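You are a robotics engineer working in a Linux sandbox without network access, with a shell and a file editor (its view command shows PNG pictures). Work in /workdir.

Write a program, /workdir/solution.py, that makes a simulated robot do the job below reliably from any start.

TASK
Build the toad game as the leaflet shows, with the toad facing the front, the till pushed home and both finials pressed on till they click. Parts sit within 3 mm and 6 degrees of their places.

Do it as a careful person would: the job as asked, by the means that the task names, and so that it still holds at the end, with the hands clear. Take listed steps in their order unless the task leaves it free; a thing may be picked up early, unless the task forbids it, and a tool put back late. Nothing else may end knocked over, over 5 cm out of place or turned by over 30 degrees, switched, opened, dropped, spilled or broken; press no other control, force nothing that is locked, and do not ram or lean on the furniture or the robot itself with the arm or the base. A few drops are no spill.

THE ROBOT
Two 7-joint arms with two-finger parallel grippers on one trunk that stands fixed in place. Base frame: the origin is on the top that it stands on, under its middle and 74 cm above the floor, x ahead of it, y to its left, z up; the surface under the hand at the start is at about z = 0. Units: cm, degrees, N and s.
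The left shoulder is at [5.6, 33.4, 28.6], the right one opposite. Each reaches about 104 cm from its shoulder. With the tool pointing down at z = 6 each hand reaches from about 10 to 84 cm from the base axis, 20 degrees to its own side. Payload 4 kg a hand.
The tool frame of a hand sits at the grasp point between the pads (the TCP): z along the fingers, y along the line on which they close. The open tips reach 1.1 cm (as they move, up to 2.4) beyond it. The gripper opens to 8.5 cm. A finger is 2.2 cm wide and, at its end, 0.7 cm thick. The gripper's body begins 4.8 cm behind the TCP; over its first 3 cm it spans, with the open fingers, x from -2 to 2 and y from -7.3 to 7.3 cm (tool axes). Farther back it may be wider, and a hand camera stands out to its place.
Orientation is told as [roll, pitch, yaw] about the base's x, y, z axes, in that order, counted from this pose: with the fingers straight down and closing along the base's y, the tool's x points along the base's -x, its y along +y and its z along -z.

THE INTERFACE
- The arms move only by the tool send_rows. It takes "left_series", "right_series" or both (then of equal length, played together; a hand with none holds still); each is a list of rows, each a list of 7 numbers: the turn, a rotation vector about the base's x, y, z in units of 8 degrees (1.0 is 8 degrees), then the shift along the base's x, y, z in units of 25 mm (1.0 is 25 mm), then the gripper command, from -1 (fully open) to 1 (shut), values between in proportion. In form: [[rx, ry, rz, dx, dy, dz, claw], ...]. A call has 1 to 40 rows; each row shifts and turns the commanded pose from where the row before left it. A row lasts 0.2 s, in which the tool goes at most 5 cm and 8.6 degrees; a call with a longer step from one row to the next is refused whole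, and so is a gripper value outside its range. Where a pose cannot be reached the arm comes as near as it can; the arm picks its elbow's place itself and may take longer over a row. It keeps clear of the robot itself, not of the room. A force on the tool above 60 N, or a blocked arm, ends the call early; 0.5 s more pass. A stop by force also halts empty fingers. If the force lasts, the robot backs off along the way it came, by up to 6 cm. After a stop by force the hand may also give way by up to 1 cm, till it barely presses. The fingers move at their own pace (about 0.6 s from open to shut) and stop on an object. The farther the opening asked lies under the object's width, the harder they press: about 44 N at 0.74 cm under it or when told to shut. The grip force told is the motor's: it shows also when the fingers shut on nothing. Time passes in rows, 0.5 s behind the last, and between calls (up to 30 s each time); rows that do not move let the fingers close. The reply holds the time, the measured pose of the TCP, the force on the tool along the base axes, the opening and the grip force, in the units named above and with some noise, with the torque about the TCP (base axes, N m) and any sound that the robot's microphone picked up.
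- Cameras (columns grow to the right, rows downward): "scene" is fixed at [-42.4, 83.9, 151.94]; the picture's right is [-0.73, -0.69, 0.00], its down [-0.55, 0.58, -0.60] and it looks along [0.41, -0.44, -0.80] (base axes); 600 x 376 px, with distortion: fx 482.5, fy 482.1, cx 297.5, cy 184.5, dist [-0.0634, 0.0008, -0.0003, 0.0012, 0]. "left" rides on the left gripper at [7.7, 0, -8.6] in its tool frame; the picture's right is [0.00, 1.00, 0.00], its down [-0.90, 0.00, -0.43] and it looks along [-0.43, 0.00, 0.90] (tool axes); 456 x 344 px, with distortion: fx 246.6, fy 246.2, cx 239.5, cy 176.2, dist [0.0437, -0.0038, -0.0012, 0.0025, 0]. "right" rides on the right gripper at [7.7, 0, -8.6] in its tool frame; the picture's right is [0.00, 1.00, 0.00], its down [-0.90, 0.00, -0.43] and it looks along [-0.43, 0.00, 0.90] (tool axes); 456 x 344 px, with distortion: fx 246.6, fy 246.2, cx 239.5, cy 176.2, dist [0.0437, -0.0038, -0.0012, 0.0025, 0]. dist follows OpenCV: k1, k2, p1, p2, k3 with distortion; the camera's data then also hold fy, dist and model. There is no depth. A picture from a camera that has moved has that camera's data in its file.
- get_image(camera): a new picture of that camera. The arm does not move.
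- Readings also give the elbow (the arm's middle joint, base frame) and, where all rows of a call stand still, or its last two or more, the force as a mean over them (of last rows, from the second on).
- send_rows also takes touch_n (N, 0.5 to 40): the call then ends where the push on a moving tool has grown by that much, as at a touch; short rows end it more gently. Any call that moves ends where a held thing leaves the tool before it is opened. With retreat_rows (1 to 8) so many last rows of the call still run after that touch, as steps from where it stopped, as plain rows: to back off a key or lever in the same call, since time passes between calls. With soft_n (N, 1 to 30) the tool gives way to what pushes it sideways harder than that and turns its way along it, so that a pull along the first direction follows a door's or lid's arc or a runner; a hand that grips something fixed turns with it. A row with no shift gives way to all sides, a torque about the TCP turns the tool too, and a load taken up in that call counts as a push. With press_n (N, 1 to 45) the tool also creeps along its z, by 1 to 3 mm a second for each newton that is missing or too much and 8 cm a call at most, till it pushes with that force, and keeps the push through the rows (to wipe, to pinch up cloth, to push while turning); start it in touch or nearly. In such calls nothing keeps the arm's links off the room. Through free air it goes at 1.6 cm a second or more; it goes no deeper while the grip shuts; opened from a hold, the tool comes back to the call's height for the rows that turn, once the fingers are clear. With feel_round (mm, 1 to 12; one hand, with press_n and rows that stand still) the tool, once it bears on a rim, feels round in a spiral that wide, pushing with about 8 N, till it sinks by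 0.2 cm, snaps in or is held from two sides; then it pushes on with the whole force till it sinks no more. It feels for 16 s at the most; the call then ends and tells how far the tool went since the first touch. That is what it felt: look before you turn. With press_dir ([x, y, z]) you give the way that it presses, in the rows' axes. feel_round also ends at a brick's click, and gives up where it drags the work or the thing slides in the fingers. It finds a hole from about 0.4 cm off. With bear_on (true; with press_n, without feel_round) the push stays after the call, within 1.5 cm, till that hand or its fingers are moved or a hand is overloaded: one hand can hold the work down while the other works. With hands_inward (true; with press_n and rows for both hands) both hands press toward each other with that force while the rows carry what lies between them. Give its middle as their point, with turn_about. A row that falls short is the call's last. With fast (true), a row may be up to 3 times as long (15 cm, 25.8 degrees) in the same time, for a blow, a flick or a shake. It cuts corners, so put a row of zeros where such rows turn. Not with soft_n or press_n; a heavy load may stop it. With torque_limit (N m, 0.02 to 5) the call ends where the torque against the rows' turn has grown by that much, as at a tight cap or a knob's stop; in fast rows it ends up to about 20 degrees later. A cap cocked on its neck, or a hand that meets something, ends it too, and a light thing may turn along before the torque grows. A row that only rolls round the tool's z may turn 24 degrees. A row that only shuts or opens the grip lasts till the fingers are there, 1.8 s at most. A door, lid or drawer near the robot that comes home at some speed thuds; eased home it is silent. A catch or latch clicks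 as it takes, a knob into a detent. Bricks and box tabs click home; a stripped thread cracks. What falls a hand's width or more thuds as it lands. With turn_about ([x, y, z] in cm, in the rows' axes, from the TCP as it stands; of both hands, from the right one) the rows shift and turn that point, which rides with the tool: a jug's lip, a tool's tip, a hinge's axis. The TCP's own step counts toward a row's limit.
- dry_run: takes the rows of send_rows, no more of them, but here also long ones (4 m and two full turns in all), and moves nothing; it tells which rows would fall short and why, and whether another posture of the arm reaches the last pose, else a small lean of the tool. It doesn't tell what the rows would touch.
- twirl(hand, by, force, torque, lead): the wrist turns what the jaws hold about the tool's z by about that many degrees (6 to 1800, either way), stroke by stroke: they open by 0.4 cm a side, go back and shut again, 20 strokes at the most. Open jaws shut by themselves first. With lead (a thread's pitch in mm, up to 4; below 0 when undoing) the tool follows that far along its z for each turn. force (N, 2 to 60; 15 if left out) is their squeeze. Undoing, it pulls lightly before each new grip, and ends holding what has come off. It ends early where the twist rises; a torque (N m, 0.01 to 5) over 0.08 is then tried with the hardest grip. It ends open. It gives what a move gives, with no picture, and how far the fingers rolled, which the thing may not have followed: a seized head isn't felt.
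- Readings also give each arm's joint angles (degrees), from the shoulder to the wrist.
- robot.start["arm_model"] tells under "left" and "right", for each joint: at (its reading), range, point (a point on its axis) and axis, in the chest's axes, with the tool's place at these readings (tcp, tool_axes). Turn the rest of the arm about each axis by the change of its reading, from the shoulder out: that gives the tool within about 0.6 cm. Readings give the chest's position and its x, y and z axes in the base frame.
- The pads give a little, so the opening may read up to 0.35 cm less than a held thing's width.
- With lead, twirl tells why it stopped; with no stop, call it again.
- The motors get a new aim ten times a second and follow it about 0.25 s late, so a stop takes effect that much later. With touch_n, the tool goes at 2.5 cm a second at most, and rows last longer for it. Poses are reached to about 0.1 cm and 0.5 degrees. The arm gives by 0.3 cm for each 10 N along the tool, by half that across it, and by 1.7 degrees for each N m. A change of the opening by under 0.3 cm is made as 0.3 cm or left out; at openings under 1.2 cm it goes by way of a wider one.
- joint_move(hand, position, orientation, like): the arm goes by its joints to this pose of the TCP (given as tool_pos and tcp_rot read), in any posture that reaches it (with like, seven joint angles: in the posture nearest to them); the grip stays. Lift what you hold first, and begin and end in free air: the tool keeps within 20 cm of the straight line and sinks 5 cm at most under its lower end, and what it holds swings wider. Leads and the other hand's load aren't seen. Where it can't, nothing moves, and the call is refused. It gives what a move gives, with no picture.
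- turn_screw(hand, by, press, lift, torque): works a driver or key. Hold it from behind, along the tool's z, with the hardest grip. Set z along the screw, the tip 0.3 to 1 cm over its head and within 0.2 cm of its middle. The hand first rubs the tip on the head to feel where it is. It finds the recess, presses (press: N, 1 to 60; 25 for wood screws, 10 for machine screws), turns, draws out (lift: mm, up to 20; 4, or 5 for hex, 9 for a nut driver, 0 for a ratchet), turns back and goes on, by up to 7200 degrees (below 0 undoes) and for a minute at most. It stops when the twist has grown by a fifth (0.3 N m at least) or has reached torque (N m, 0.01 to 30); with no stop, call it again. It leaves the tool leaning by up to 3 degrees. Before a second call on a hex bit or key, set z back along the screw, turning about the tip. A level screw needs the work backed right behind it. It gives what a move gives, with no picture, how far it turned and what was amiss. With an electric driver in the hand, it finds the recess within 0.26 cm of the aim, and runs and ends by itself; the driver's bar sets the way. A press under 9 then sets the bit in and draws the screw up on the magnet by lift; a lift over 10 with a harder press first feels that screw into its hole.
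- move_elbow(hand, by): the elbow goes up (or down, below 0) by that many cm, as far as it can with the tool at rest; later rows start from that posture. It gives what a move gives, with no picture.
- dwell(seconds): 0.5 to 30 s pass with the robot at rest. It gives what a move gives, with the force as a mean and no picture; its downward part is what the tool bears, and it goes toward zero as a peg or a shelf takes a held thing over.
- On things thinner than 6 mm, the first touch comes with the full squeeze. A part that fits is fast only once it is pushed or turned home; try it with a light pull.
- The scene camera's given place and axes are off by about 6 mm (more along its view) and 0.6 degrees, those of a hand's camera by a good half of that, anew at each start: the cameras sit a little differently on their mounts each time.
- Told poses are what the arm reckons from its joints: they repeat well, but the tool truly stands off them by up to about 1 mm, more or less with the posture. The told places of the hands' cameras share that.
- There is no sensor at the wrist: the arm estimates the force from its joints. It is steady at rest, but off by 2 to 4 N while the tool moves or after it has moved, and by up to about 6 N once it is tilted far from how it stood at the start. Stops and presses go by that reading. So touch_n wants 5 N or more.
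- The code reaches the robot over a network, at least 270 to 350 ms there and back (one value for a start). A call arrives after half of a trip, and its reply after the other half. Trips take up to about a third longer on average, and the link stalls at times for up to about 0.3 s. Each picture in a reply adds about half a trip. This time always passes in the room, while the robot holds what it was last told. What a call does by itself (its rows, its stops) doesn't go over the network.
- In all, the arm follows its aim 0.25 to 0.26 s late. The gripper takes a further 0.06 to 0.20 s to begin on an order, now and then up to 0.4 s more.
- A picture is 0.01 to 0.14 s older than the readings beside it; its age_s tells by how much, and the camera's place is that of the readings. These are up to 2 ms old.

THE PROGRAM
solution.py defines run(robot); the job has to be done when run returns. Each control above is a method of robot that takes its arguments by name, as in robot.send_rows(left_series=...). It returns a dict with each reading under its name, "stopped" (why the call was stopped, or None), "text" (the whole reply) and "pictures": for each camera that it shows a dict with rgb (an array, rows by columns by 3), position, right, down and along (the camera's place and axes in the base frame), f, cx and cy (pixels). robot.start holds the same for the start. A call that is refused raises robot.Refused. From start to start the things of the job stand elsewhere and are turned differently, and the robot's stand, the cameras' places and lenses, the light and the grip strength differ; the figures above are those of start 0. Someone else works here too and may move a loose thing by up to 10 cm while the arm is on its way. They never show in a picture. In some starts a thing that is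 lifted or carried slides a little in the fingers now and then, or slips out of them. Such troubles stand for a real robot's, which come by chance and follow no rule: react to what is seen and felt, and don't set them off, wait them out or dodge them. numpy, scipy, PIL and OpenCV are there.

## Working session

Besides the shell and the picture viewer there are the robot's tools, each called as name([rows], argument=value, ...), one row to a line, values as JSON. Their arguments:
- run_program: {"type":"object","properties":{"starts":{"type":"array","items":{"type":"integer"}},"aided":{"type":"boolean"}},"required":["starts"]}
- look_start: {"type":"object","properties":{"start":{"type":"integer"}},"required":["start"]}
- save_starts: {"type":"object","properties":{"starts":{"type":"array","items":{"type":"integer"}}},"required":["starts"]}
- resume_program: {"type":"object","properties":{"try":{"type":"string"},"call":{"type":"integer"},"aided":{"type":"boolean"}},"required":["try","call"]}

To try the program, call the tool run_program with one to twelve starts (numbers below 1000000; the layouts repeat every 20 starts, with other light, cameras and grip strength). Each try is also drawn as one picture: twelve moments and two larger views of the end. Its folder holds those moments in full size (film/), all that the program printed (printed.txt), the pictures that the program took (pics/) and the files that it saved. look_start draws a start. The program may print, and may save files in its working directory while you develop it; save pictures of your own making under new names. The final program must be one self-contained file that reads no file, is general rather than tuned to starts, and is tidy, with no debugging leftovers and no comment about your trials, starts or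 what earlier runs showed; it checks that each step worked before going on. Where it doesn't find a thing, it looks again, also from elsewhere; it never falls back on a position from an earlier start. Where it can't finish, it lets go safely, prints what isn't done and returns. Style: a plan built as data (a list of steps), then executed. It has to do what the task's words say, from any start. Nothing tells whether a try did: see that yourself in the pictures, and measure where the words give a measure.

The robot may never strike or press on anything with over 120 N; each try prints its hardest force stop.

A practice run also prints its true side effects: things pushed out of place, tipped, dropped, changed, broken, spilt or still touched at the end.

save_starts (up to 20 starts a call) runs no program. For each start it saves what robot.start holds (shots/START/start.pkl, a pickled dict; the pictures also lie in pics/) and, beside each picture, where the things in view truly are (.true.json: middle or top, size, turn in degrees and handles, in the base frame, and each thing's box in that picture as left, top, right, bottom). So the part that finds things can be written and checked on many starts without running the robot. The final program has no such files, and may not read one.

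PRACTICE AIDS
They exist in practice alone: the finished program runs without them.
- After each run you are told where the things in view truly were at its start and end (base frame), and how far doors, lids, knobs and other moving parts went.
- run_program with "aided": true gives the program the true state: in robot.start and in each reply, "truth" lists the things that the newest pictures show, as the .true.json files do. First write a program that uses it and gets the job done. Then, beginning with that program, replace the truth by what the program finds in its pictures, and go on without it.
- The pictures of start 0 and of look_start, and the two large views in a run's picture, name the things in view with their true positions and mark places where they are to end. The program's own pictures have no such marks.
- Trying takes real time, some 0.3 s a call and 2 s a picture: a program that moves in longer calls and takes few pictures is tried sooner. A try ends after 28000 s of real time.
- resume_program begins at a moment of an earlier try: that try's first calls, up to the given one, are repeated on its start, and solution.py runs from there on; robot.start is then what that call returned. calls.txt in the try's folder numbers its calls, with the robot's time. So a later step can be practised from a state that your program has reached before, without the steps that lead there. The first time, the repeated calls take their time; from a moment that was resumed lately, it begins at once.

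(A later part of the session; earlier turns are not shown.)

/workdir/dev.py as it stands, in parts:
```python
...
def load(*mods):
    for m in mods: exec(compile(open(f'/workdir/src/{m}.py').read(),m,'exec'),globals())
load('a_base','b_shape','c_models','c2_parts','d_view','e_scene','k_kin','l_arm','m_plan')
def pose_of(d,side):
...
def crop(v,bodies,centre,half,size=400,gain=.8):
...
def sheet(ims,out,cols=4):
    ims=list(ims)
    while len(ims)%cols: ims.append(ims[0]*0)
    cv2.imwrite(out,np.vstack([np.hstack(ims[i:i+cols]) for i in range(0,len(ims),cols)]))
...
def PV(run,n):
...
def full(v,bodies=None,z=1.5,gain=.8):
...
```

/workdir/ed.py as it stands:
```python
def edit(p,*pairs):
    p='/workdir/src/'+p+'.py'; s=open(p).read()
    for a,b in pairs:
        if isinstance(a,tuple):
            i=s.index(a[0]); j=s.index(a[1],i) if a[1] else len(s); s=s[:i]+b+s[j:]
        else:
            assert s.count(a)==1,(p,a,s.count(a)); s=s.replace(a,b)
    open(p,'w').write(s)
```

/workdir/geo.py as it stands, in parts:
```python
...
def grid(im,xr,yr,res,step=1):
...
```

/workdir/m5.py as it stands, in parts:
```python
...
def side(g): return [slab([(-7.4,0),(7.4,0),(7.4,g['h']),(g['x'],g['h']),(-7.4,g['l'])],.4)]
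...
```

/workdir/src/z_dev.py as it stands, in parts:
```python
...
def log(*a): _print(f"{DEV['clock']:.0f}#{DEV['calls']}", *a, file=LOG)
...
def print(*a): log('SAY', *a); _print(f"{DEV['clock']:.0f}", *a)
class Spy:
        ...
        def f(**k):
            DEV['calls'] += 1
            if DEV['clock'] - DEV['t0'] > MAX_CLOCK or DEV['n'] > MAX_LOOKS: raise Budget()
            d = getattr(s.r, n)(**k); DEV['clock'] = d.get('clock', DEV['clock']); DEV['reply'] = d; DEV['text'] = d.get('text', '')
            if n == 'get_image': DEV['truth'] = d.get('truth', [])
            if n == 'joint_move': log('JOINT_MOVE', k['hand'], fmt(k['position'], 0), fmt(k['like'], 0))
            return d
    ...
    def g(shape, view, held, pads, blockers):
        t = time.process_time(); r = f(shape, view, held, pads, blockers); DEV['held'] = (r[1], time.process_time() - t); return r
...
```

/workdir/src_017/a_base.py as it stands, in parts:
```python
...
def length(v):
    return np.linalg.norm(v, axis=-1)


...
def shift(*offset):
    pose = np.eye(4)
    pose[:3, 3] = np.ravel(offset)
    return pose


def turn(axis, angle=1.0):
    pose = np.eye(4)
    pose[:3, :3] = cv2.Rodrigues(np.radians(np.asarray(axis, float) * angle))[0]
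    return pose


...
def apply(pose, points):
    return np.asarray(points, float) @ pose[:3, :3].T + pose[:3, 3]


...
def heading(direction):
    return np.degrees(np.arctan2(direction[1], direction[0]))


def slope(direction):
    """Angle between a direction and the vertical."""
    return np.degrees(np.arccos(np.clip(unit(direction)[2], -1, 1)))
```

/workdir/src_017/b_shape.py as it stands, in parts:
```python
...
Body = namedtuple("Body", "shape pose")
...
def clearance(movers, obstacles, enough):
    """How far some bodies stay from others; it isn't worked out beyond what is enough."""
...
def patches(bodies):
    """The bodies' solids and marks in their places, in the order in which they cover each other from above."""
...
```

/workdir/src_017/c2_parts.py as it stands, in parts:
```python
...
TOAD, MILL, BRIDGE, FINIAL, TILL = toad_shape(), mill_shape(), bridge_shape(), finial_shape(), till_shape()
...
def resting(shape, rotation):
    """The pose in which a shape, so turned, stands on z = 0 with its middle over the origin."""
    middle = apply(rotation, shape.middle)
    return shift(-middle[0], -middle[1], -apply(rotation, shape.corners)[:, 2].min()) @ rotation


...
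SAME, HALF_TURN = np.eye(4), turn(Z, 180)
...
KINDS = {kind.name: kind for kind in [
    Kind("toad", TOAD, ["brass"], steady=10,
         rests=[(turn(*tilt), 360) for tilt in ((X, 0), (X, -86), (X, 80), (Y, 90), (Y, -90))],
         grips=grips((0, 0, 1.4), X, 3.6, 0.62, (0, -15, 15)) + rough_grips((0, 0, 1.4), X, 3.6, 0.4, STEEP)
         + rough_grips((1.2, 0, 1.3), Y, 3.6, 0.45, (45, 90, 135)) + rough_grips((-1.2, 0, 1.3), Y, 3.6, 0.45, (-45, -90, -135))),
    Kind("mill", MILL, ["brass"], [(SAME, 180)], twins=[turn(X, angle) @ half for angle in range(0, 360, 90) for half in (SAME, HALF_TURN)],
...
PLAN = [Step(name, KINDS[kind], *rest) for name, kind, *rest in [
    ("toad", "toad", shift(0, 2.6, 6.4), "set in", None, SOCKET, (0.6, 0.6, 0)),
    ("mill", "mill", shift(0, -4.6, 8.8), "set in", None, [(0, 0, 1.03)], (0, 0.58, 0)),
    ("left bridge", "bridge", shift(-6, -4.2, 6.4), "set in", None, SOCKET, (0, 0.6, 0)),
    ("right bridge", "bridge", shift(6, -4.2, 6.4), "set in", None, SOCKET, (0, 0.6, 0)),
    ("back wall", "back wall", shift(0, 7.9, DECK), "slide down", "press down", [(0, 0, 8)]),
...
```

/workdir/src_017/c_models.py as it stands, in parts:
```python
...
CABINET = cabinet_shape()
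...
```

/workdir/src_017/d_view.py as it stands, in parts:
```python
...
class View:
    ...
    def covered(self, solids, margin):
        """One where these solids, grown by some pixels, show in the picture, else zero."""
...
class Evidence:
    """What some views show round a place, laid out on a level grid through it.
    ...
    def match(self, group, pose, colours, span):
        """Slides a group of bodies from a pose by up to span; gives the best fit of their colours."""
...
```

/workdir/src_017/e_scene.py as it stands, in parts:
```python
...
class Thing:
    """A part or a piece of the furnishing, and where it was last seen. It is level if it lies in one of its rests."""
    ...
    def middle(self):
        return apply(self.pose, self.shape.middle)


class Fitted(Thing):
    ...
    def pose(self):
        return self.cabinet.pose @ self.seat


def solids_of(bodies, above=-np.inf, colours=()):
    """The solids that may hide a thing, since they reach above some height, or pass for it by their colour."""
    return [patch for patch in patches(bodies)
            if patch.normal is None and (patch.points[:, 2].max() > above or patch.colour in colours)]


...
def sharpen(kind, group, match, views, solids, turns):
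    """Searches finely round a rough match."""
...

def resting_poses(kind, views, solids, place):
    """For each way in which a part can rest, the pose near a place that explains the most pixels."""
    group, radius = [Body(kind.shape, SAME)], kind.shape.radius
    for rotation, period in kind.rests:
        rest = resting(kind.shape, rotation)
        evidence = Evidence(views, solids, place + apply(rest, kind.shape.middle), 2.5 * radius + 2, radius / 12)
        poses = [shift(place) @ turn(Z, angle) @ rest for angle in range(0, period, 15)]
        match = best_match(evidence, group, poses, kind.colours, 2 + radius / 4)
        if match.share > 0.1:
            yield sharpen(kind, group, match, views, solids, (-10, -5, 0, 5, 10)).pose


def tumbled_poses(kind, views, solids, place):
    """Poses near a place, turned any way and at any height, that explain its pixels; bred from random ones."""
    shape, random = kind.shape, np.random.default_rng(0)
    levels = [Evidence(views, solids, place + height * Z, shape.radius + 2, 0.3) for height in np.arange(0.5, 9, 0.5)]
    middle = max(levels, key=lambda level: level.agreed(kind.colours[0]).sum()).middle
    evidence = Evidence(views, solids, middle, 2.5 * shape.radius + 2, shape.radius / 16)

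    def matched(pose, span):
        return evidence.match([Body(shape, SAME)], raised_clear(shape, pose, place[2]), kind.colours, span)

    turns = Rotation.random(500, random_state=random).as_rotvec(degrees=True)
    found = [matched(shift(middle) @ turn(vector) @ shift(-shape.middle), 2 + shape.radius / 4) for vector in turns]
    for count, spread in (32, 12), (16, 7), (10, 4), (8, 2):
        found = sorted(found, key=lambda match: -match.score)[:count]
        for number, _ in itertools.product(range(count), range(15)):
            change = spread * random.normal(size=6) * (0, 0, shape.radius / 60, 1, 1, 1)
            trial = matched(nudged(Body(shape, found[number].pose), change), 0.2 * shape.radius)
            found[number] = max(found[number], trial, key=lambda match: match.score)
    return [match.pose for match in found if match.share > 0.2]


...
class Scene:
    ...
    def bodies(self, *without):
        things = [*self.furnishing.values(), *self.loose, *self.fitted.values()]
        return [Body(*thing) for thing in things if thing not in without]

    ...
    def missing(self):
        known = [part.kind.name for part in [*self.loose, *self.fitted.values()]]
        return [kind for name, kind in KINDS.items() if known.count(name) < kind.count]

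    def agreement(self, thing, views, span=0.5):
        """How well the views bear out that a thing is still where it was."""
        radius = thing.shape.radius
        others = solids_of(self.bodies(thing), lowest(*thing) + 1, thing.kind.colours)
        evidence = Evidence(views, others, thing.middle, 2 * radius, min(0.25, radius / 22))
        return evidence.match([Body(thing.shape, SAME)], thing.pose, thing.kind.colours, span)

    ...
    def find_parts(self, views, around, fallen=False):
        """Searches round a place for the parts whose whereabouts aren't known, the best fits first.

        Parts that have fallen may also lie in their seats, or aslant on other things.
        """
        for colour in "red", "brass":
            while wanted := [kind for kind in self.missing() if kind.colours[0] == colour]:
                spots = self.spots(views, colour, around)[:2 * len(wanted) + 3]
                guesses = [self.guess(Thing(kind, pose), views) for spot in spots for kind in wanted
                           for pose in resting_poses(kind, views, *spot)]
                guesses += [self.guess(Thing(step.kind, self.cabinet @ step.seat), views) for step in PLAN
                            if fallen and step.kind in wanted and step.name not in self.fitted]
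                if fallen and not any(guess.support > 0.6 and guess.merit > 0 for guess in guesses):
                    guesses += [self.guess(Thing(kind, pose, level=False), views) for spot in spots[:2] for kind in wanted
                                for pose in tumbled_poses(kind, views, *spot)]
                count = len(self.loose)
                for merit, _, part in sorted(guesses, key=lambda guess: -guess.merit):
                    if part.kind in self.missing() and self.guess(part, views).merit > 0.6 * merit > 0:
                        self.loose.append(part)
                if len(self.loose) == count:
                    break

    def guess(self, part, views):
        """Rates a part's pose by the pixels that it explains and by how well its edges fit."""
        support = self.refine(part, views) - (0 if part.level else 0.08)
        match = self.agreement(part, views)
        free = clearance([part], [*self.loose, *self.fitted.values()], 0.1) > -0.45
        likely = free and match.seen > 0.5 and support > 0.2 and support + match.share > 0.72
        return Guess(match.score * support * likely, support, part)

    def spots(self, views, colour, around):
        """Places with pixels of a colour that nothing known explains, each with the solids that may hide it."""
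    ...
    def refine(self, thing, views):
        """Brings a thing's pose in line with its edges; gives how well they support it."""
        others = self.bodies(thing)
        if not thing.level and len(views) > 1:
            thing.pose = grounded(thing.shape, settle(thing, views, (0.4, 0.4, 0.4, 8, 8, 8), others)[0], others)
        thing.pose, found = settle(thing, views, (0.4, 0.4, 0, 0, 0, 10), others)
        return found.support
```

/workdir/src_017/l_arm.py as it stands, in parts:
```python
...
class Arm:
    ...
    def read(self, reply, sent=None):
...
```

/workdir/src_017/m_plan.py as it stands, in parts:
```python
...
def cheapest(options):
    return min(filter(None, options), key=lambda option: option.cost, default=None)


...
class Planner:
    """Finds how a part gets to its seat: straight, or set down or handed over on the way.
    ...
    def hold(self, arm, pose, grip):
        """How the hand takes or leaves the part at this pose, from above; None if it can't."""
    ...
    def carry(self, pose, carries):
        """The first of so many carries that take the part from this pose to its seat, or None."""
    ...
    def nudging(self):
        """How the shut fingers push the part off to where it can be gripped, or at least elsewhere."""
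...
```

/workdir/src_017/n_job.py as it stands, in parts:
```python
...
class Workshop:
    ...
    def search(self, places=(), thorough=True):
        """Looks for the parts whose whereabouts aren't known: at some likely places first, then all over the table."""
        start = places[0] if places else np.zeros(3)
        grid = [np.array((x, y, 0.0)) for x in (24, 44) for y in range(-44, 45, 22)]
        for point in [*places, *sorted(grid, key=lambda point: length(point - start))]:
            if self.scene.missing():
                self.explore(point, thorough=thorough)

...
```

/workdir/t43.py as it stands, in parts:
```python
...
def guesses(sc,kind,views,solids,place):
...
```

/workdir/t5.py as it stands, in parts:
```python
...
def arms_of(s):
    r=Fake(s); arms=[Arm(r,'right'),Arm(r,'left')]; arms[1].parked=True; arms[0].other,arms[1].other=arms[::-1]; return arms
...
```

View /workdir/tmp/a.png

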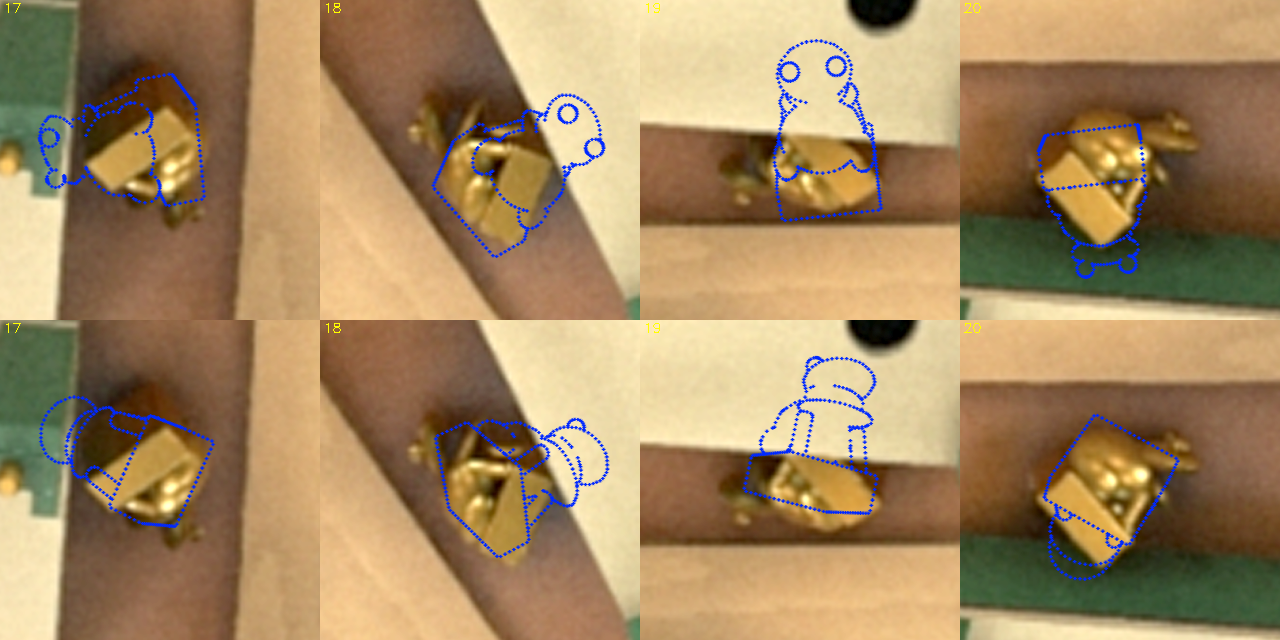

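```bash
cd /workdir && export OMP_NUM_THREADS=1 && cat > t73.py <<'EOF'
from dev import *
import re
from multiprocessing import Pool
def cases(pattern):
    C=[]
    for run in sorted(glob.glob('runs/'+pattern)):
        L=open(run+'/log.txt').read().split('\n'); seen=set()
        for i,l in enumerate(L):
            m=re.search(r'EXPLORED views (\d+) (\d+)',l); f=m and re.search(r'FOUND ([a-z ]+) \[.*true \[\((\[.*\]), (\d+), (.*)\)\]',L[i+1])
            if f:
                c=eval(f[2]); k=(f[1],tuple(np.round(c)),int(f[3])//20)
                if k not in seen: seen.add(k); C.append((run[5:],int(m[1]),int(m[2]),f[1],np.array(c),int(f[3]),float(f[4])))
    return C
def load_case(c):
    run,a,b,name,centre,tilt,yaw=c
    V=[PV(run,n) for n in range(a,b+1)]; sc=V[-1].scene
    sc.loose=[p for p in sc.loose if not (p.kind.name==name and length(p.middle[:2]-centre[:2])<2.5)]
    if not any(k.name==name for k in sc.missing()):
        sc.loose.remove(min((p for p in sc.loose if p.kind.name==name),key=lambda p:length(p.middle-centre)))
    return V,sc
def one(c):
    run,a,b,name,centre,tilt,yaw=c
    V,sc=load_case(c); n=len(sc.loose); t0=time.time()
    sc.find_parts(V,np.mean([v.tool[:3,3] for v in V],0),True)
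    o=f'{run[2:]} {a} {name} {centre} t{tilt} y{yaw:.0f}: '
    for p in sc.loose[n:]:
        s=sc.refine(p,V); e=length(p.middle-centre); dt=slope(p.pose[:3,2])-tilt
        if name=='mill': dt=0
        dy=(heading(p.pose[:3,0])-yaw+180)%360-180
        o+=f"{'' if p.kind.name==name else p.kind.name} {'L' if p.level else 'T'} err {e:.2f} dt {dt:.0f} dy {dy:.0f} sup {s:.2f} {'BAD' if e>.45 or abs(dt)>8 else ''}"
    pickle.dump([(p.kind.name,p.pose,p.level) for p in sc.loose[n:]],open(f'tmp/found_{run}_{a}.pkl','wb'))
    return o+('' if sc.loose[n:] else 'NONE')+f' {time.time()-t0:.0f}s'
if __name__=='__main__':
    for o in Pool(2).imap(one,cases(sys.argv[1])): print(o,flush=True)
EOF
time python t73.py "01[67]_*"
```

```text
6_start45 50 finial [ 38.  -24.    2.4] t0 y-90:  L err 0.03 dt 0 dy 92 sup 0.96  1s
6_start45 63 till [ 28.  -18.9   2.3] t0 y-92:  L err 0.06 dt 0 dy -0 sup 0.70  1s
6_start46 24 bridge [ 36.6 -27.1   2.7] t0 y-176:  L err 0.10 dt 0 dy 180 sup 0.94  1s
6_start47 20 bridge [ 37.9 -18.1   2.7] t0 y-116:  L err 0.08 dt 0 dy -179 sup 0.98  1s
6_start47 59 finial [ 50.5 -44.4   1.1] t101 y-160:  L err 0.02 dt 0 dy -30 sup 0.54  6s
6_start48 50 finial [ 42.2 -25.5   2.4] t0 y-91:  L err 0.09 dt 0 dy 90 sup 0.96  1s
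6_start49 50 finial [ 38.  -30.4   1.9] t99 y17:  L err 0.08 dt 2 dy 139 sup 0.65  1s
6_start49 62 finial [ 38.3 -23.4   1.9] t101 y51:  L err 0.10 dt 0 dy 174 sup 0.80  1s
6_start50 59 till [ 28.7 -26.7   2.3] t0 y-83:  L err 0.18 dt 0 dy 1 sup 0.55  12s
6_start50 74 bridge [25.6  4.2  8.3] t0 y-6:  L err 0.17 dt 0 dy -180 sup 0.81  1s
6_start52 16 mill [ 39.6 -22.4   1.9] t45 y-97:  L err 0.11 dt 0 dy 180 sup 0.61  1s
6_start52 20 mill [ 38.3 -22.4   2.1] t57 y-96:  L err 0.22 dt 0 dy -178 sup 0.50  6s
6_start52 76 finial [38.8 -0.3  1.1] t101 y57:  T err 2.50 dt -88 dy -6 sup 0.46 BAD 9s
7_start60 12 toad [33.   1.3  1.6] t99 y28:  L err 1.97 dt -13 dy -21 sup 0.28 BAD 13s
7_start60 77 side wall [24.9 29.3  1.1] t78 y157:  T err 0.31 dt -1 dy -0 sup 0.82  7s
7_start61 12 toad [37.2 -9.3  3.5] t0 y-65:  L err 0.17 dt 0 dy -1 sup 0.61  3s
7_start61 42 side wall [33.2 28.4  4.6] t0 y0:  L err 0.20 dt 0 dy 0 sup 0.93  1s
7_start62 12 toad [27.5  2.9  2.7] t0 y-141:  L err 0.25 dt 0 dy 6 sup 0.43  9s
7_start62 37 back wall [29.2 41.2  5. ] t0 y1:  L err 0.16 dt 0 dy -1 sup 1.01  1s
7_start64 12 toad [34.4 -7.9  2.7] t0 y-86:  L err 0.04 dt 0 dy 4 sup 0.43  12s
7_start64 35 bridge [ 38.3 -22.1   2.7] t0 y-1:  L err 0.14 dt 0 dy -0 sup 0.58  4s
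7_start64 66 side wall [35.2 20.3  1.7] t71 y-15:  L err 1.33 dt 19 dy 0 sup 0.63 BAD 1s
7_start65 12 toad [ 31.4 -11.5   3.5] t0 y-92:  L err 0.12 dt 0 dy 0 sup 0.61  3s
7_start65 42 side wall [27.9 28.5  4.6] t0 y0:  L err 0.14 dt 0 dy -0 sup 0.97  1s
7_start65 67 finial [ 38.1 -23.9   2.4] t0 y-93:  L err 0.06 dt 0 dy 91 sup 0.90  1s
7_start68 12 toad [ 35.5 -16.8   3.5] t0 y-88:  L err 0.20 dt 0 dy 0 sup 0.65  3s
7_start68 40 bridge [45.3 16.4  1.8] t165 y-82:  T err 0.05 dt 1 dy -0 sup 0.76  6s
7_start70 12 toad [ 33.6 -15.7   2.7] t0 y-95:  L err 0.11 dt 0 dy -1 sup 0.58  12s
7_start70 40 back wall [34.3 29.5  5. ] t0 y0:  L err 0.08 dt 0 dy -0 sup 1.00  1s
7_start72 12 toad [ 31.6 -21.2   3.5] t0 y-94:  L err 0.19 dt 0 dy 0 sup 0.68  3s
7_start72 36 back wall [11.6 19.6  0.9] t92 y145:  L err 0.51 dt -2 dy 0 sup 0.61 BAD 1s
7_start73 12 toad [ 37.3 -13.5   3.5] t0 y-82:  L err 0.08 dt 0 dy -1 sup 0.52  12s
7_start73 42 side wall [46.7 22.9  1. ] t97 y81:  T err 0.18 dt 1 dy -1 sup 0.85  8s
7_start73 47 side wall [34.  23.9  4.6] t9 y0:  L err 0.48 dt -9 dy 4 sup 0.61 BAD 1s
7_start73 59 side wall [46.1 24.7  1.1] t95 y68:  T err 0.14 dt 1 dy -0 sup 0.70  7s
7_start74 12 toad [ 33.4 -22.9   3.5] t0 y-178:  L err 0.09 dt 0 dy -1 sup 0.62  3s
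7_start74 45 side wall [25.4 14.2  4.5] t98 y-103:  T err 0.08 dt 0 dy -0 sup 0.84  7s
7_start76 12 toad [ 36.1 -15.7   3.5] t0 y-102:  L err 0.14 dt 0 dy -1 sup 0.74  3s
7_start76 37 back wall [22.8 21.8  1.2] t84 y-67:  T err 0.10 dt 0 dy -180 sup 0.81  7s
7_start76 41 back wall [21.  21.9  1. ] t82 y-77:  L err 0.60 dt 8 dy 180 sup 0.66 BAD 1s
7_start78 37 side wall [33.9 33.5  4.6] t0 y0:  L err 0.23 dt 0 dy 1 sup 1.02  1s
7_start78 67 till [ 13.3 -13.2   1.5] t0 y72:  L err 0.10 dt 0 dy -0 sup 0.78  1s
real	1m32.618s
user	2m58.375s
sys	0m0.443s
```

```bash
cd /workdir && export OMP_NUM_THREADS=1 && cat > /tmp/e3.py <<'EOF'
import sys; sys.path.insert(0,'/workdir')
from ed import edit
edit('e_scene', (("def resting_poses(", "def tumbled_poses("), '''def resting_poses(kind, views, solids, place):
    """For each way in which a part can rest, the few headings near a place that explain the most pixels."""
    group, radius = [Body(kind.shape, SAME)], kind.shape.radius
    for rotation, period in kind.rests:
        rest = resting(kind.shape, rotation)
        evidence = Evidence(views, solids, place + apply(rest, kind.shape.middle), 2.5 * radius + 2, radius / 12)
        matches = [evidence.match(group, shift(place) @ turn(Z, angle) @ rest, kind.colours, 2 + radius / 4)
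                   for angle in range(0, period, 15)]
        scores = np.array([match.score for match in matches])
        peaks = scores >= np.maximum(np.maximum(np.roll(scores, 1), np.roll(scores, -1)), 0.8 * scores.max())
        for index in sorted(np.flatnonzero(peaks), key=lambda index: -scores[index])[:3]:
            if matches[index].share > 0.1:
                yield sharpen(kind, group, matches[index], views, solids, (-10, -5, 0, 5, 10)).pose


'''),
(("                guesses = [self.guess(Thing(kind, pose), views) for spot", "                count = len(self.loose)"), '''                guesses = self.guesses(resting_poses, wanted, views, spots)
                guesses += [self.guess(Thing(step.kind, self.cabinet @ step.seat), views) for step in PLAN
                            if fallen and step.kind in wanted and step.name not in self.fitted]
                if fallen and not any(guess.support > 0.7 and guess.merit > 0 for guess in guesses):
                    guesses += self.guesses(tumbled_poses, wanted, views, spots[:2])
'''),
("    def guess(self, part, views):", '''    def guesses(self, poses, kinds, views, spots):
        parts = [Thing(kind, pose, poses is resting_poses) for spot in spots for kind in kinds
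                 for pose in poses(kind, views, *spot)]
        return [self.guess(part, views) for part in parts if clearance([part], [Body(CABINET, self.cabinet)], 0) > -0.6]

    def guess(self, part, views):'''))
edit('c2_parts', ("((X, 0), (X, -86), (X, 80), (Y, 90), (Y, -90))", "((X, 0), (X, -85), (X, 80), (Y, 96), (Y, -96))"))
EOF
python /tmp/e3.py; time python t73.py "01[67]_*" | grep -E "BAD|NONE|T err|toad"
```

```text
6_start52 76 finial [38.8 -0.3  1.1] t101 y57:  T err 2.50 dt -88 dy -6 sup 0.46 BAD 10s
7_start60 12 toad [33.   1.3  1.6] t99 y28:  L err 1.72 dt -99 dy 123 sup 0.27 BAD 9s
7_start60 77 side wall [24.9 29.3  1.1] t78 y157:  T err 0.31 dt -1 dy -0 sup 0.82  7s
7_start61 12 toad [37.2 -9.3  3.5] t0 y-65:  L err 0.17 dt 0 dy -1 sup 0.61  13s
7_start62 12 toad [27.5  2.9  2.7] t0 y-141:  L err 0.25 dt 0 dy 6 sup 0.43  13s
7_start64 12 toad [34.4 -7.9  2.7] t0 y-86:  L err 0.04 dt 0 dy 4 sup 0.43  7s
7_start64 66 side wall [35.2 20.3  1.7] t71 y-15:  T err 0.11 dt -0 dy 0 sup 0.88  6s
7_start65 12 toad [ 31.4 -11.5   3.5] t0 y-92:  L err 0.12 dt 0 dy 0 sup 0.61  14s
7_start68 12 toad [ 35.5 -16.8   3.5] t0 y-88:  L err 0.20 dt 0 dy 0 sup 0.65  14s
7_start68 40 bridge [45.3 16.4  1.8] t165 y-82:  T err 0.05 dt 1 dy -0 sup 0.76  6s
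7_start70 12 toad [ 33.6 -15.7   2.7] t0 y-95:  L err 0.11 dt 0 dy -1 sup 0.58  16s
7_start72 12 toad [ 31.6 -21.2   3.5] t0 y-94:  L err 0.19 dt 0 dy 0 sup 0.68  15s
7_start72 36 back wall [11.6 19.6  0.9] t92 y145:  L err 0.50 dt -2 dy -180 sup 0.71 BAD 2s
7_start73 12 toad [ 37.3 -13.5   3.5] t0 y-82:  L err 0.08 dt 0 dy -1 sup 0.52  16s
7_start73 42 side wall [46.7 22.9  1. ] t97 y81:  T err 0.18 dt 1 dy -1 sup 0.85  8s
7_start73 47 side wall [34.  23.9  4.6] t9 y0:  T err 0.27 dt 0 dy 0 sup 0.97  7s
7_start73 59 side wall [46.1 24.7  1.1] t95 y68:  T err 0.14 dt 1 dy -0 sup 0.70  8s
7_start74 12 toad [ 33.4 -22.9   3.5] t0 y-178:  L err 0.09 dt 0 dy -1 sup 0.62  17s
7_start74 45 side wall [25.4 14.2  4.5] t98 y-103:  T err 0.08 dt 0 dy -0 sup 0.84  7s
7_start76 12 toad [ 36.1 -15.7   3.5] t0 y-102:  L err 0.14 dt 0 dy -1 sup 0.74  6s
7_start76 37 back wall [22.8 21.8  1.2] t84 y-67:  T err 0.10 dt 0 dy -180 sup 0.81  8s
7_start76 41 back wall [21.  21.9  1. ] t82 y-77:  T err 0.10 dt -1 dy 0 sup 0.77  8s
real	2m24.472s
user	4m43.358s
sys	0m0.364s
```

```bash
cd /workdir && export OMP_NUM_THREADS=1 && cat > t74.py <<'EOF'
from t73 import *
c=[c for c in cases('017_start60') if c[3]=='toad'][0]
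V,sc=load_case(c); kind=KINDS['toad']; G=[]
for r in 96,-96:
  for yaw in range(0,360,15):
    p=Thing(kind,shift(33,1.3,0)@turn(Z,yaw)@resting(TOAD,turn(Y,r))); g=sc.guess(p,V); G.append((g.support,g.merit,r,yaw,p))
G.sort(key=lambda g:-g[0])
for s,m,r,yaw,p in G[:4]: print(r,yaw,p.middle.round(2),heading(p.pose[:3,0]).round(),round(s,2),round(m,2),sc.agreement(p,V)[:3])
p=G[0][-1]
ims=[crop(v,[Body(*p)],p.middle,5,320) for v in V]
for v in V: v.rgb=np.uint8(255*np.dstack([v.chance['table'],v.chance['brass'],v.chance['wood']]))
sheet(ims+[crop(v,[],p.middle,5,320) for v in V],'tmp/a.png',4)
for spot in sc.spots(V,'brass',p.middle):
    for pose in resting_poses(kind,V,*spot):
        q=Thing(kind,pose); m=sc.agreement(q,V); print(q.middle.round(1),round(slope(pose[:3,2])),round(heading(pose[:3,2])),round(m.score,1),round(m.share,2),round(clearance([q],[Body(CABINET,sc.cabinet)],0),1))
EOF
python t74.py
```

```text
96 210 [32.93  1.42  1.73] 33.0 0.3 0.0 (np.float64(28.74146802898288), np.float32(0.37047964), np.float64(3.4194776397390463))
96 225 [32.88  1.23  1.73] 38.0 0.26 0.0 (np.float64(29.453196960654353), np.float32(0.37372264), np.float64(3.4782497479838708))
96 240 [33.18  1.32  1.73] 49.0 0.23 0.0 (np.float64(29.881873250144853), np.float32(0.3982098), np.float64(3.2654622395833335))
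96 195 [32.94  1.62  1.73] 27.0 0.23 0.0 (np.float64(27.35885142863999), np.float32(0.34979), np.float64(3.460900863114489))
[33.6  1.8  2.7] 0 0 28.0 0.45 0
[33.7  2.   2.7] 0 0 28.6 0.47 0
[33.7  1.9  2.7] 0 0 27.0 0.44 0
[33.6  3.   2.2] 85 100 31.7 0.54 -1.2
[32.6  1.2  2.2] 85 -147 26.2 0.33 0
[33.9  3.   2.1] 80 85 31.6 0.51 -1.2
[33.9  2.6  2.1] 80 -103 26.6 0.55 -1.2
[32.8  1.2  2.1] 80 -143 27.1 0.35 0
[33.7  3.   1.7] 96 98 31.4 0.5 -1.4
[33.1  1.5  1.7] 96 -130 30.2 0.4 -0.1
[33.7  2.4  1.7] 96 -80 25.9 0.49 -1.0
[33.7  2.9  1.7] 96 85 31.3 0.49 -1.1
[33.1  1.5  1.7] 96 -178 25.2 0.32 0
```

View /workdir/tmp/a.png

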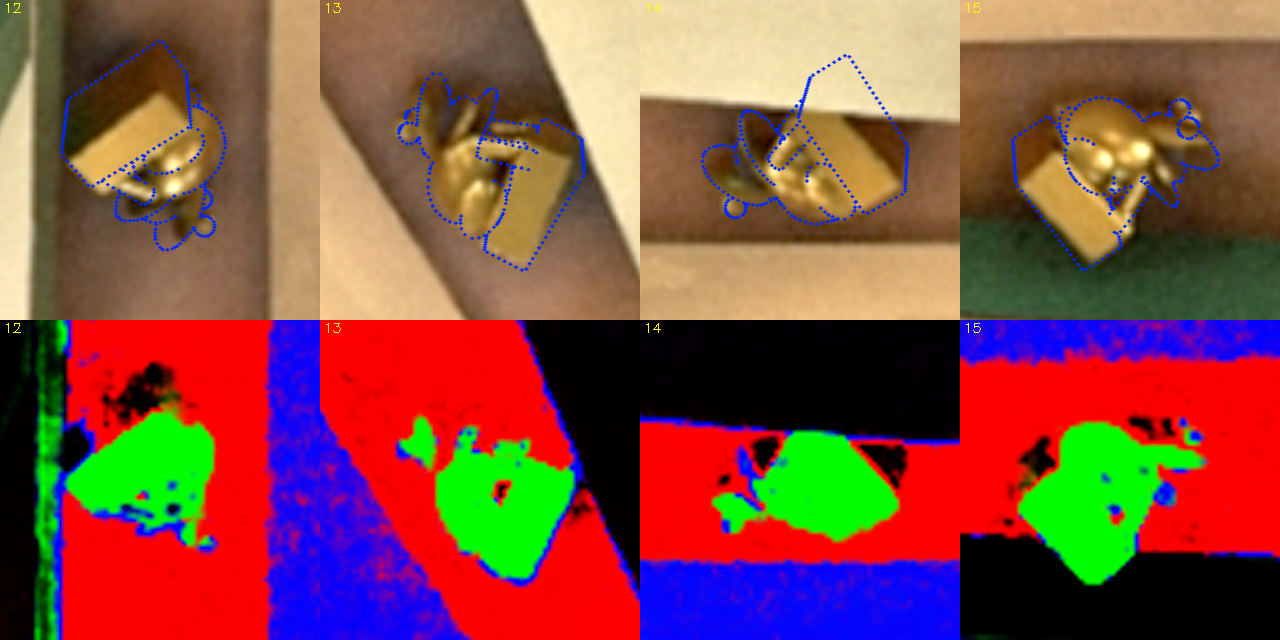

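```bash
cd /workdir && export OMP_NUM_THREADS=1 && cat > t75.py <<'EOF'
from t73 import *
import matplotlib; matplotlib.use('Agg'); import matplotlib.pyplot as plt
C=[c for c in cases('01[67]_*') if c[3] in('toad','bridge','finial') and (c[0],c[1]) in [('017_start60',12),('017_start62',12),('017_start64',12),('017_start70',12),('017_start68',40),('016_start47',59)]]
fig,ax=plt.subplots(3,6,figsize=(20,10))
for i,c in enumerate(C):
    V,sc=load_case(c); kind=KINDS[c[3]]
    pose=pickle.load(open(f'tmp/found_{c[0]}_{c[1]}.pkl','rb'))[0][1]
    if c[0]=='017_start60':
        p=Thing(kind,shift(33,1.3,0)@turn(Z,210)@resting(TOAD,turn(Y,96))); sc.refine(p,V); pose=p.pose
    A,B=[],[]
    for v in V:
        own=v.covered([s for s in patches([Body(kind.shape,pose)]) if s.colour=='brass'],0); k=v.open*(1-v.covered(solids_of(sc.bodies()),2))
        inner=cv2.erode(own,np.ones((3,3)))*k>0; ring=(cv2.dilate(own,np.ones((21,21)))-cv2.dilate(own,np.ones((5,5))))*k>0
        ref=cv2.medianBlur(np.uint8(255*v.light[...,1]**.5),61); rel=np.log(v.light[...,1]/(ref/255.)**2)
        F=np.dstack([v.tones-v.camera.cream,rel,np.log(v.light[...,1])]); A.append(F[inner]); B.append(F[ring])
    A,B=np.vstack(A),np.vstack(B)
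    for j,(a,b) in enumerate([(0,1),(2,1),(2,0)]):
        ax[j,i].plot(B[:,a],B[:,b],'.',ms=1,c='r'); ax[j,i].plot(A[:,a],A[:,b],'.',ms=1,c='g'); ax[j,i].grid(); ax[j,i].set_title(f'{c[0][-2:]} {"rbl"[a]} vs {"rbl"[b]}')
plt.tight_layout(); plt.savefig('tmp/a.png',dpi=72)
EOF
python t75.py
```

```text
Traceback (most recent call last):
  File "/workdir/t75.py", line 2, in <module>
    import matplotlib; matplotlib.use('Agg'); import matplotlib.pyplot as plt
    ^^^^^^^^^^^^^^^^^
ModuleNotFoundError: No module named 'matplotlib'
```

View /workdir/tmp/a.png

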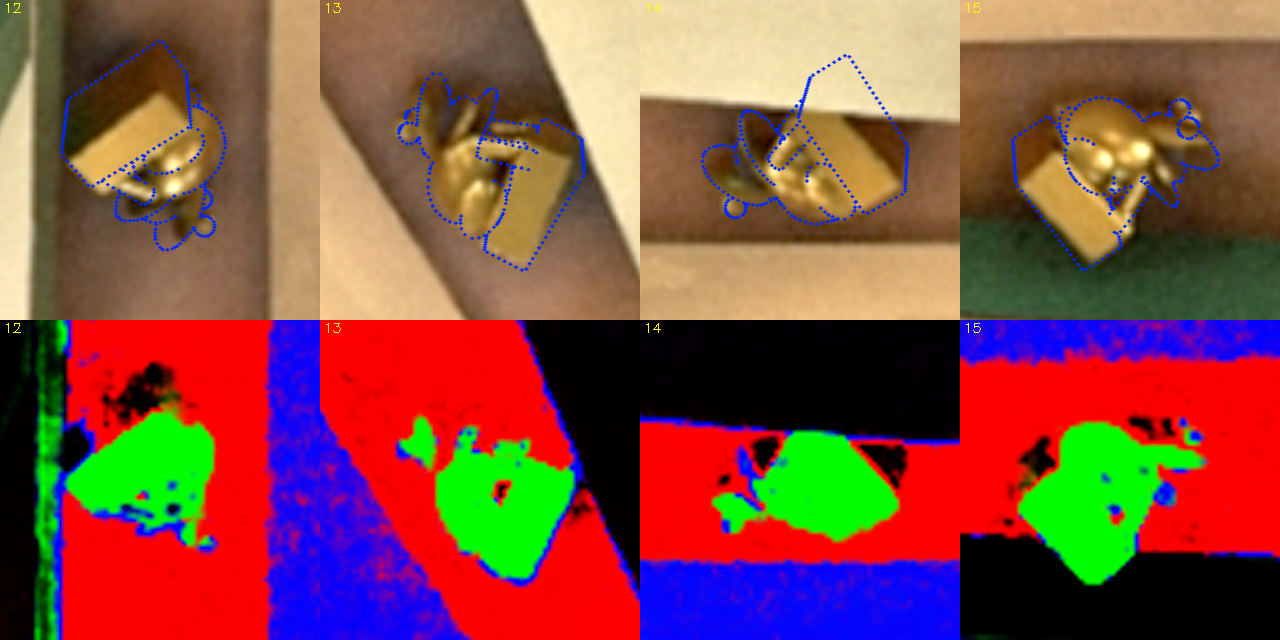

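```bash
cd /workdir && export OMP_NUM_THREADS=1 && python - <<'EOF'
s=open('t75.py').read()
s=s.replace("import matplotlib; matplotlib.use('Agg'); import matplotlib.pyplot as plt\n","").replace("fig,ax=plt.subplots(3,6,figsize=(20,10))","ims={}")
s=s[:s.index("    for j,(a,b)")]+'''    lim=[(-.5,2),(-2.2,.6),(-3,1.8)]
    for j,(a,b) in enumerate([(0,1),(2,1),(2,0)]):
        im=np.full((240,240,3),255,np.uint8); f=lambda v,k:np.clip((v-lim[k][0])/(lim[k][1]-lim[k][0])*239,0,239).astype(int)
        for g in np.arange(-3,3,.5):
            im[:,f(np.array(g),a)]=220-100*(g==0); im[239-f(np.array(g),b)]=220-100*(g==0)
        for P,col in (B,(0,0,255)),(A,(0,150,0)): im[239-f(P[:,b],b),f(P[:,a],a)]=col
        cv2.putText(im,f'{c[0][-2:]} x={"rbl"[a]} y={"rbl"[b]}',(3,14),0,.5,(0,0,0)); ims[j,i]=im
sheet([ims[k] for k in sorted(ims)],'tmp/a.png',6)
'''
open('t75.py','w').write(s)
EOF
python t75.py
```

```text
(no output)
```

View /workdir/tmp/a.png

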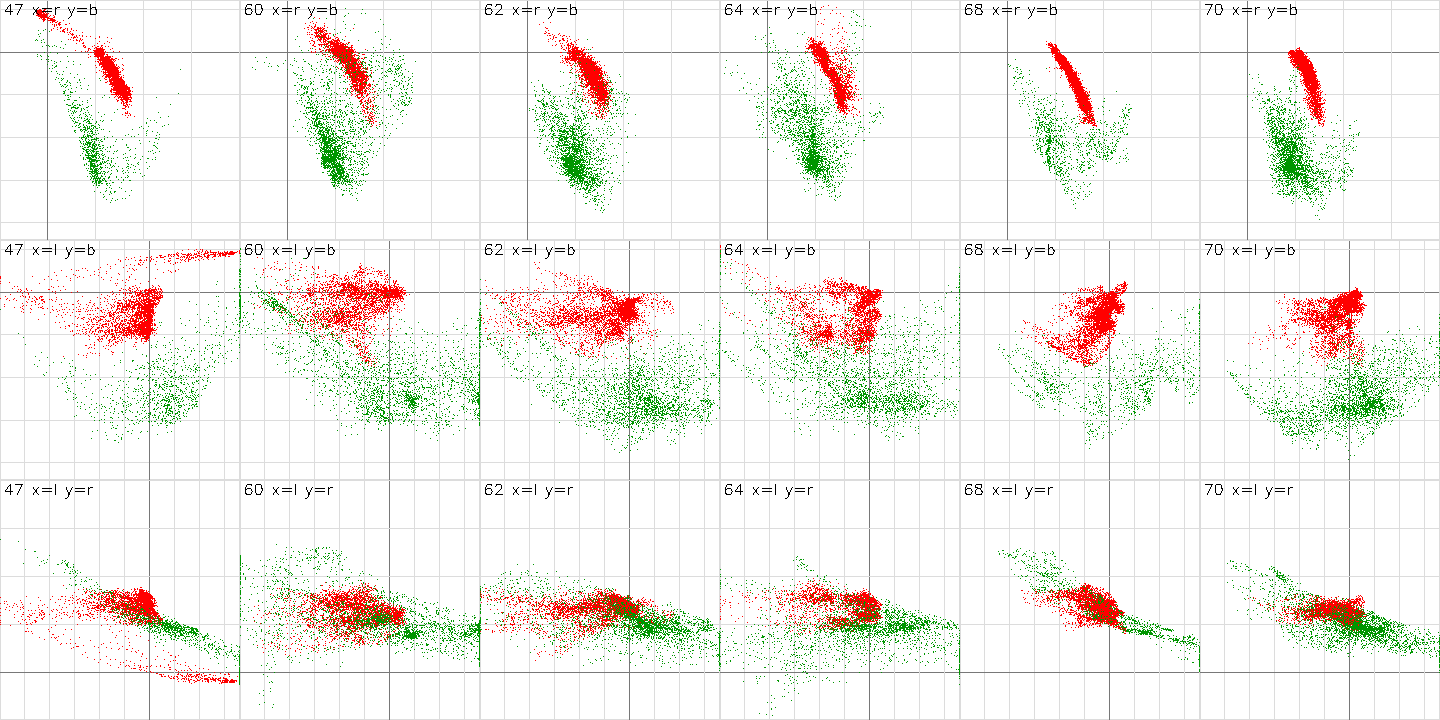

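```bash
cd /workdir && export OMP_NUM_THREADS=1 && cat > t76.py <<'EOF'
from t73 import *
import dev
C=[c for c in cases('01[67]_*') if (c[0],c[1]) in [('017_start60',12),('017_start62',12),('017_start64',12),('017_start70',12),('017_start68',40),('016_start47',59),('017_start73',12)]]
def run1(a):
    c,lev=a; V,sc=load_case(c); kind=KINDS[c[3]]
    for v in V:
        if lev: v.chance['brass']=np.maximum(v.chance['brass'],np.float32(0.5*(1-v.chance['green'])/(1+(v.light[...,1]/lev)**4)))
    G=sc.guesses(resting_poses,[kind],V,sc.spots(V,'brass',c[4])[:1])
    G.sort(key=lambda g:-g.support*sc.agreement(g.part,V).score)
    return f'{c[0][-2:]} {lev} '+' | '.join(f"err {length(g.part.middle-c[4]):.2f} t{slope(g.part.pose[:3,2]):.0f} m {g.support*sc.agreement(g.part,V).score:.1f} sup {g.support:.2f} sh {sc.agreement(g.part,V).share:.2f}" for g in G[:2])
if __name__=='__main__':
    for o in Pool(2).imap(run1,[(c,l) for c in C for l in (0,.008,.015,.025)]): print(o)
EOF
python t76.py
```

```text
47 0 err 0.02 t101 m 10.8 sup 0.53 sh 0.67 | err 0.55 t101 m 6.3 sup 0.41 sh 0.51
47 0.008 err 0.02 t101 m 10.0 sup 0.49 sh 0.67 | err 0.70 t101 m 6.1 sup 0.34 sh 0.61
47 0.015 err 0.02 t101 m 9.8 sup 0.47 sh 0.68 | err 0.73 t101 m 6.0 sup 0.32 sh 0.64
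47 0.025 err 0.02 t101 m 9.4 sup 0.45 sh 0.70 | err 0.69 t101 m 6.7 sup 0.34 sh 0.67
60 0 err 1.73 t0 m 7.9 sup 0.28 sh 0.46 | err 0.22 t96 m 7.0 sup 0.24 sh 0.39
60 0.008 err 0.22 t96 m 12.1 sup 0.28 sh 0.56 | err 1.74 t0 m 9.3 sup 0.25 sh 0.60
60 0.015 err 0.25 t96 m 12.0 sup 0.26 sh 0.61 | err 1.72 t0 m 9.3 sup 0.23 sh 0.62
60 0.025 err 0.29 t96 m 11.1 sup 0.23 sh 0.62 | err 0.74 t80 m 8.6 sup 0.19 sh 0.59
62 0 err 0.25 t0 m 19.9 sup 0.44 sh 0.67 | err 0.39 t0 m 12.7 sup 0.32 sh 0.57
62 0.008 err 0.27 t0 m 21.7 sup 0.43 sh 0.75 | err 1.67 t96 m 13.6 sup 0.27 sh 0.67
62 0.015 err 0.26 t0 m 21.0 sup 0.41 sh 0.77 | err 1.66 t96 m 13.5 sup 0.26 sh 0.69
62 0.025 err 0.26 t0 m 20.0 sup 0.38 sh 0.78 | err 1.66 t96 m 13.5 sup 0.25 sh 0.71
64 0 err 0.06 t0 m 14.5 sup 0.41 sh 0.55 | err 0.28 t0 m 11.3 sup 0.37 sh 0.49
64 0.008 err 0.05 t0 m 15.9 sup 0.42 sh 0.59 | err 0.26 t0 m 11.5 sup 0.35 sh 0.52
64 0.015 err 0.05 t0 m 16.1 sup 0.40 sh 0.62 | err 0.29 t0 m 10.6 sup 0.31 sh 0.56
64 0.025 err 0.05 t0 m 15.5 sup 0.38 sh 0.64 | err 1.45 t96 m 10.2 sup 0.24 sh 0.61
68 0 err 0.42 t0 m 1.8 sup 0.37 sh 0.15
68 0.008 err 0.13 t0 m 2.7 sup 0.41 sh 0.20
68 0.015 err 0.22 t0 m 3.1 sup 0.33 sh 0.29 | err 1.78 t90 m 1.2 sup 0.17 sh 0.21
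68 0.025 err 0.20 t0 m 3.8 sup 0.30 sh 0.40 | err 1.78 t90 m 1.9 sup 0.17 sh 0.34
70 0 err 0.10 t0 m 33.8 sup 0.57 sh 0.82 | err 0.27 t0 m 22.1 sup 0.43 sh 0.72
70 0.008 err 0.10 t0 m 34.2 sup 0.58 sh 0.82 | err 0.28 t0 m 23.5 sup 0.45 sh 0.73
70 0.015 err 0.11 t0 m 34.0 sup 0.57 sh 0.82 | err 0.27 t0 m 22.7 sup 0.43 sh 0.73
70 0.025 err 0.11 t0 m 33.1 sup 0.55 sh 0.83 | err 0.27 t0 m 22.7 sup 0.43 sh 0.74
73 0 err 0.08 t0 m 21.3 sup 0.51 sh 0.58 | err 0.24 t0 m 14.2 sup 0.40 sh 0.50
73 0.008 err 0.08 t0 m 23.1 sup 0.52 sh 0.61 | err 0.23 t0 m 14.8 sup 0.39 sh 0.52
73 0.015 err 0.08 t0 m 24.4 sup 0.53 sh 0.64 | err 0.22 t0 m 16.1 sup 0.40 sh 0.57
73 0.025 err 0.09 t0 m 24.2 sup 0.51 sh 0.66 | err 0.23 t0 m 16.7 sup 0.40 sh 0.59
```

```bash
cd /workdir && export OMP_NUM_THREADS=1 && cat > /tmp/e4.py <<'EOF'
import sys; sys.path.insert(0,'/workdir')
from ed import edit
edit('d_view', ('''        chance["brass"] = np.maximum(chance["brass"], 0.45 * np.clip(10 * self.light[..., 0] - 7.5, 0, 1))
''','''        glaring = np.clip(10 * self.light[..., 0] - 7.5, 0, 1)
        murky = (1 - chance["green"]) / (1 + (brightness / 0.009) ** 4)
        chance["brass"] = np.maximum(chance["brass"], 0.45 * np.maximum(glaring, murky))    # these may be brass too
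'''))
EOF
python /tmp/e4.py; cat > t77.py <<'EOF'
from t73 import *
from t5 import arms_of
def stuck(run,a):
    c=[c for c in cases(run) if c[1]==a][0]; V,sc=load_case(c)
    n,pose,level=pickle.load(open(f'tmp/found_{run}_{a}.pkl','rb'))[0]; p=Thing(KINDS[n],pose,level); sc.loose.append(p)
    return sc,p,V
STUCK=[('017_start68',40),('017_start60',77),('017_start64',66),('017_start72',36),('017_start76',37),('017_start76',41),('017_start73',42),('017_start73',59),('017_start74',45)]
if __name__=='__main__':
  for run,a in STUCK:
    sc,p,V=stuck(run,a); arms=arms_of(0); step=[s for s in PLAN if s.kind is p.kind and s.name not in sc.fitted][-1]
    P=Planner(sc,arms,p,step,sc.cabinet); o=[]
    for arm in arms:
        for i,g in enumerate(p.kind.grips):
            h=cheapest(P.hold(arm,p.pose@w,g) for w in p.kind.twins)
            if h: o.append(f'{arm.side[0]}{i}:{h.cost:.1f}')
    t0=time.time(); c=[P.carry(p.pose,n) for n in (1,2,3)]; n=P.nudging()
    print(run,a,p.kind.name,p.middle.round(1),o,[x and round(x.cost,1) for x in c],n and (n.arm.side,n.way.round(1)),f'{time.time()-t0:.0f}s')
EOF
python t77.py
```

```text
017_start68 40 bridge [45.3 16.4  1.8] ['r24:2.7', 'r25:2.7', 'l24:2.1', 'l25:2.1'] [None, None, None] None 1s
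017_start60 77 side wall [25.2 29.4  1.2] [] [None, None, None] None 0s
017_start64 66 side wall [35.1 20.4  1.7] [] [None, None, None] ('left', array([-4.5,  0. ,  0. ])) 1s
017_start72 36 back wall [11.6 19.6  0.4] [] [None, None, None] None 0s
017_start76 37 back wall [22.8 21.7  1.2] [] [None, None, None] ('left', array([-3.9,  2.2,  0. ])) 1s
017_start76 41 back wall [20.9 21.8  1.1] [] [None, None, None] None 0s
017_start73 42 side wall [46.8 23.   1. ] [] [None, None, None] ('left', array([0. , 4.5, 0. ])) 0s
017_start73 59 side wall [46.1 24.8  1.1] [] [None, None, None] ('left', array([ 3.9, -2.3,  0. ])) 1s
017_start74 45 side wall [25.4 14.1  4.5] [] [None, None, None] None 0s
```

```bash
cd /workdir && cat t50.py t51.py | head -70; python - <<'EOF'
import cv2,numpy as np
ims=[cv2.imread(f'/workdir/shots/{s}/pics/000_scene.png') for s in (0,3,7,12,16,19)]
cv2.imwrite('/workdir/tmp/a.png',np.vstack([np.hstack(ims[i:i+2]) for i in (0,2,4)]))
EOF
```

```text
from t5 import *
def prep(s,upto):
    sc=true_scene(s)
    for st in PLAN[:upto]:
        p=[p for p in sc.loose if p.kind is st.kind][0]; sc.loose.remove(p); sc.fitted[st.name]=Fitted(st.kind,st.seat,sc.furnishing['cabinet'])
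    return sc
def one(e):
    s,a=e; sc=prep(s,8); arms=arms_of(s); out=[]; t0=time.time()
    p=[p for p in sc.loose if p.kind.name=='finial'][0]; B=sc.furnishing['board']
    T=B.pose@shift(0,8,.8)@turn(Z,a)@resting(FINIAL,turn(X,101))
    d=11-apply(inv(B.pose)@T,FINIAL.corners)[:,1].max()-GAPP
    p.pose=shift(d*B.pose[:3,1])@T
    ok=chain(sc,arms,PLAN[8],out)
    return f"{s} {a} {time.time()-t0:.0f}s "+' | '.join(out)
GAPP=0.02
if __name__=='__main__':
    for o in Pool(2).imap(one,[(7,a) for a in range(0,195,15)]): print(o,flush=True)
from t50 import *
def one(e):
    s,i,r,k=e; sc=prep(s,i); arms=arms_of(s); out=[]; t0=time.time(); step=PLAN[i]; kind=step.kind; rng=np.random.default_rng(k*100+i*10+r)
    ps=[p for p in sc.loose if p.kind is kind]; p=ps[0]
    for q in ps[1:]: sc.loose.remove(q)
    for _ in range(500):
        at=np.array([rng.uniform(22,48),rng.uniform(-5,50)*(1 if 'wall' in kind.name else -.8)+(0 if 'wall' in kind.name else 8),0]); at[2]=sc.ground(at)
        p.pose=shift(at)@turn(Z,rng.uniform(0,360))@resting(kind.shape,kind.rests[r][0])
        if clearance([Body(kind.shape,shift(0,0,.1)@p.pose)],sc.bodies(p),1)>.05: break
    ok=chain(sc,arms,step,out)
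    return f"{s} {kind.name} r{r} @{at.round()} {time.time()-t0:.0f}s "+' | '.join(out)
if __name__=='__main__':
    for o in Pool(2).imap(one,[((3*k+i)%20,i,r,k) for i in eval(sys.argv[1]) for r in range(len(PLAN[i].kind.rests)) for k in range(int(sys.argv[2]))]): print(o,flush=True)
```

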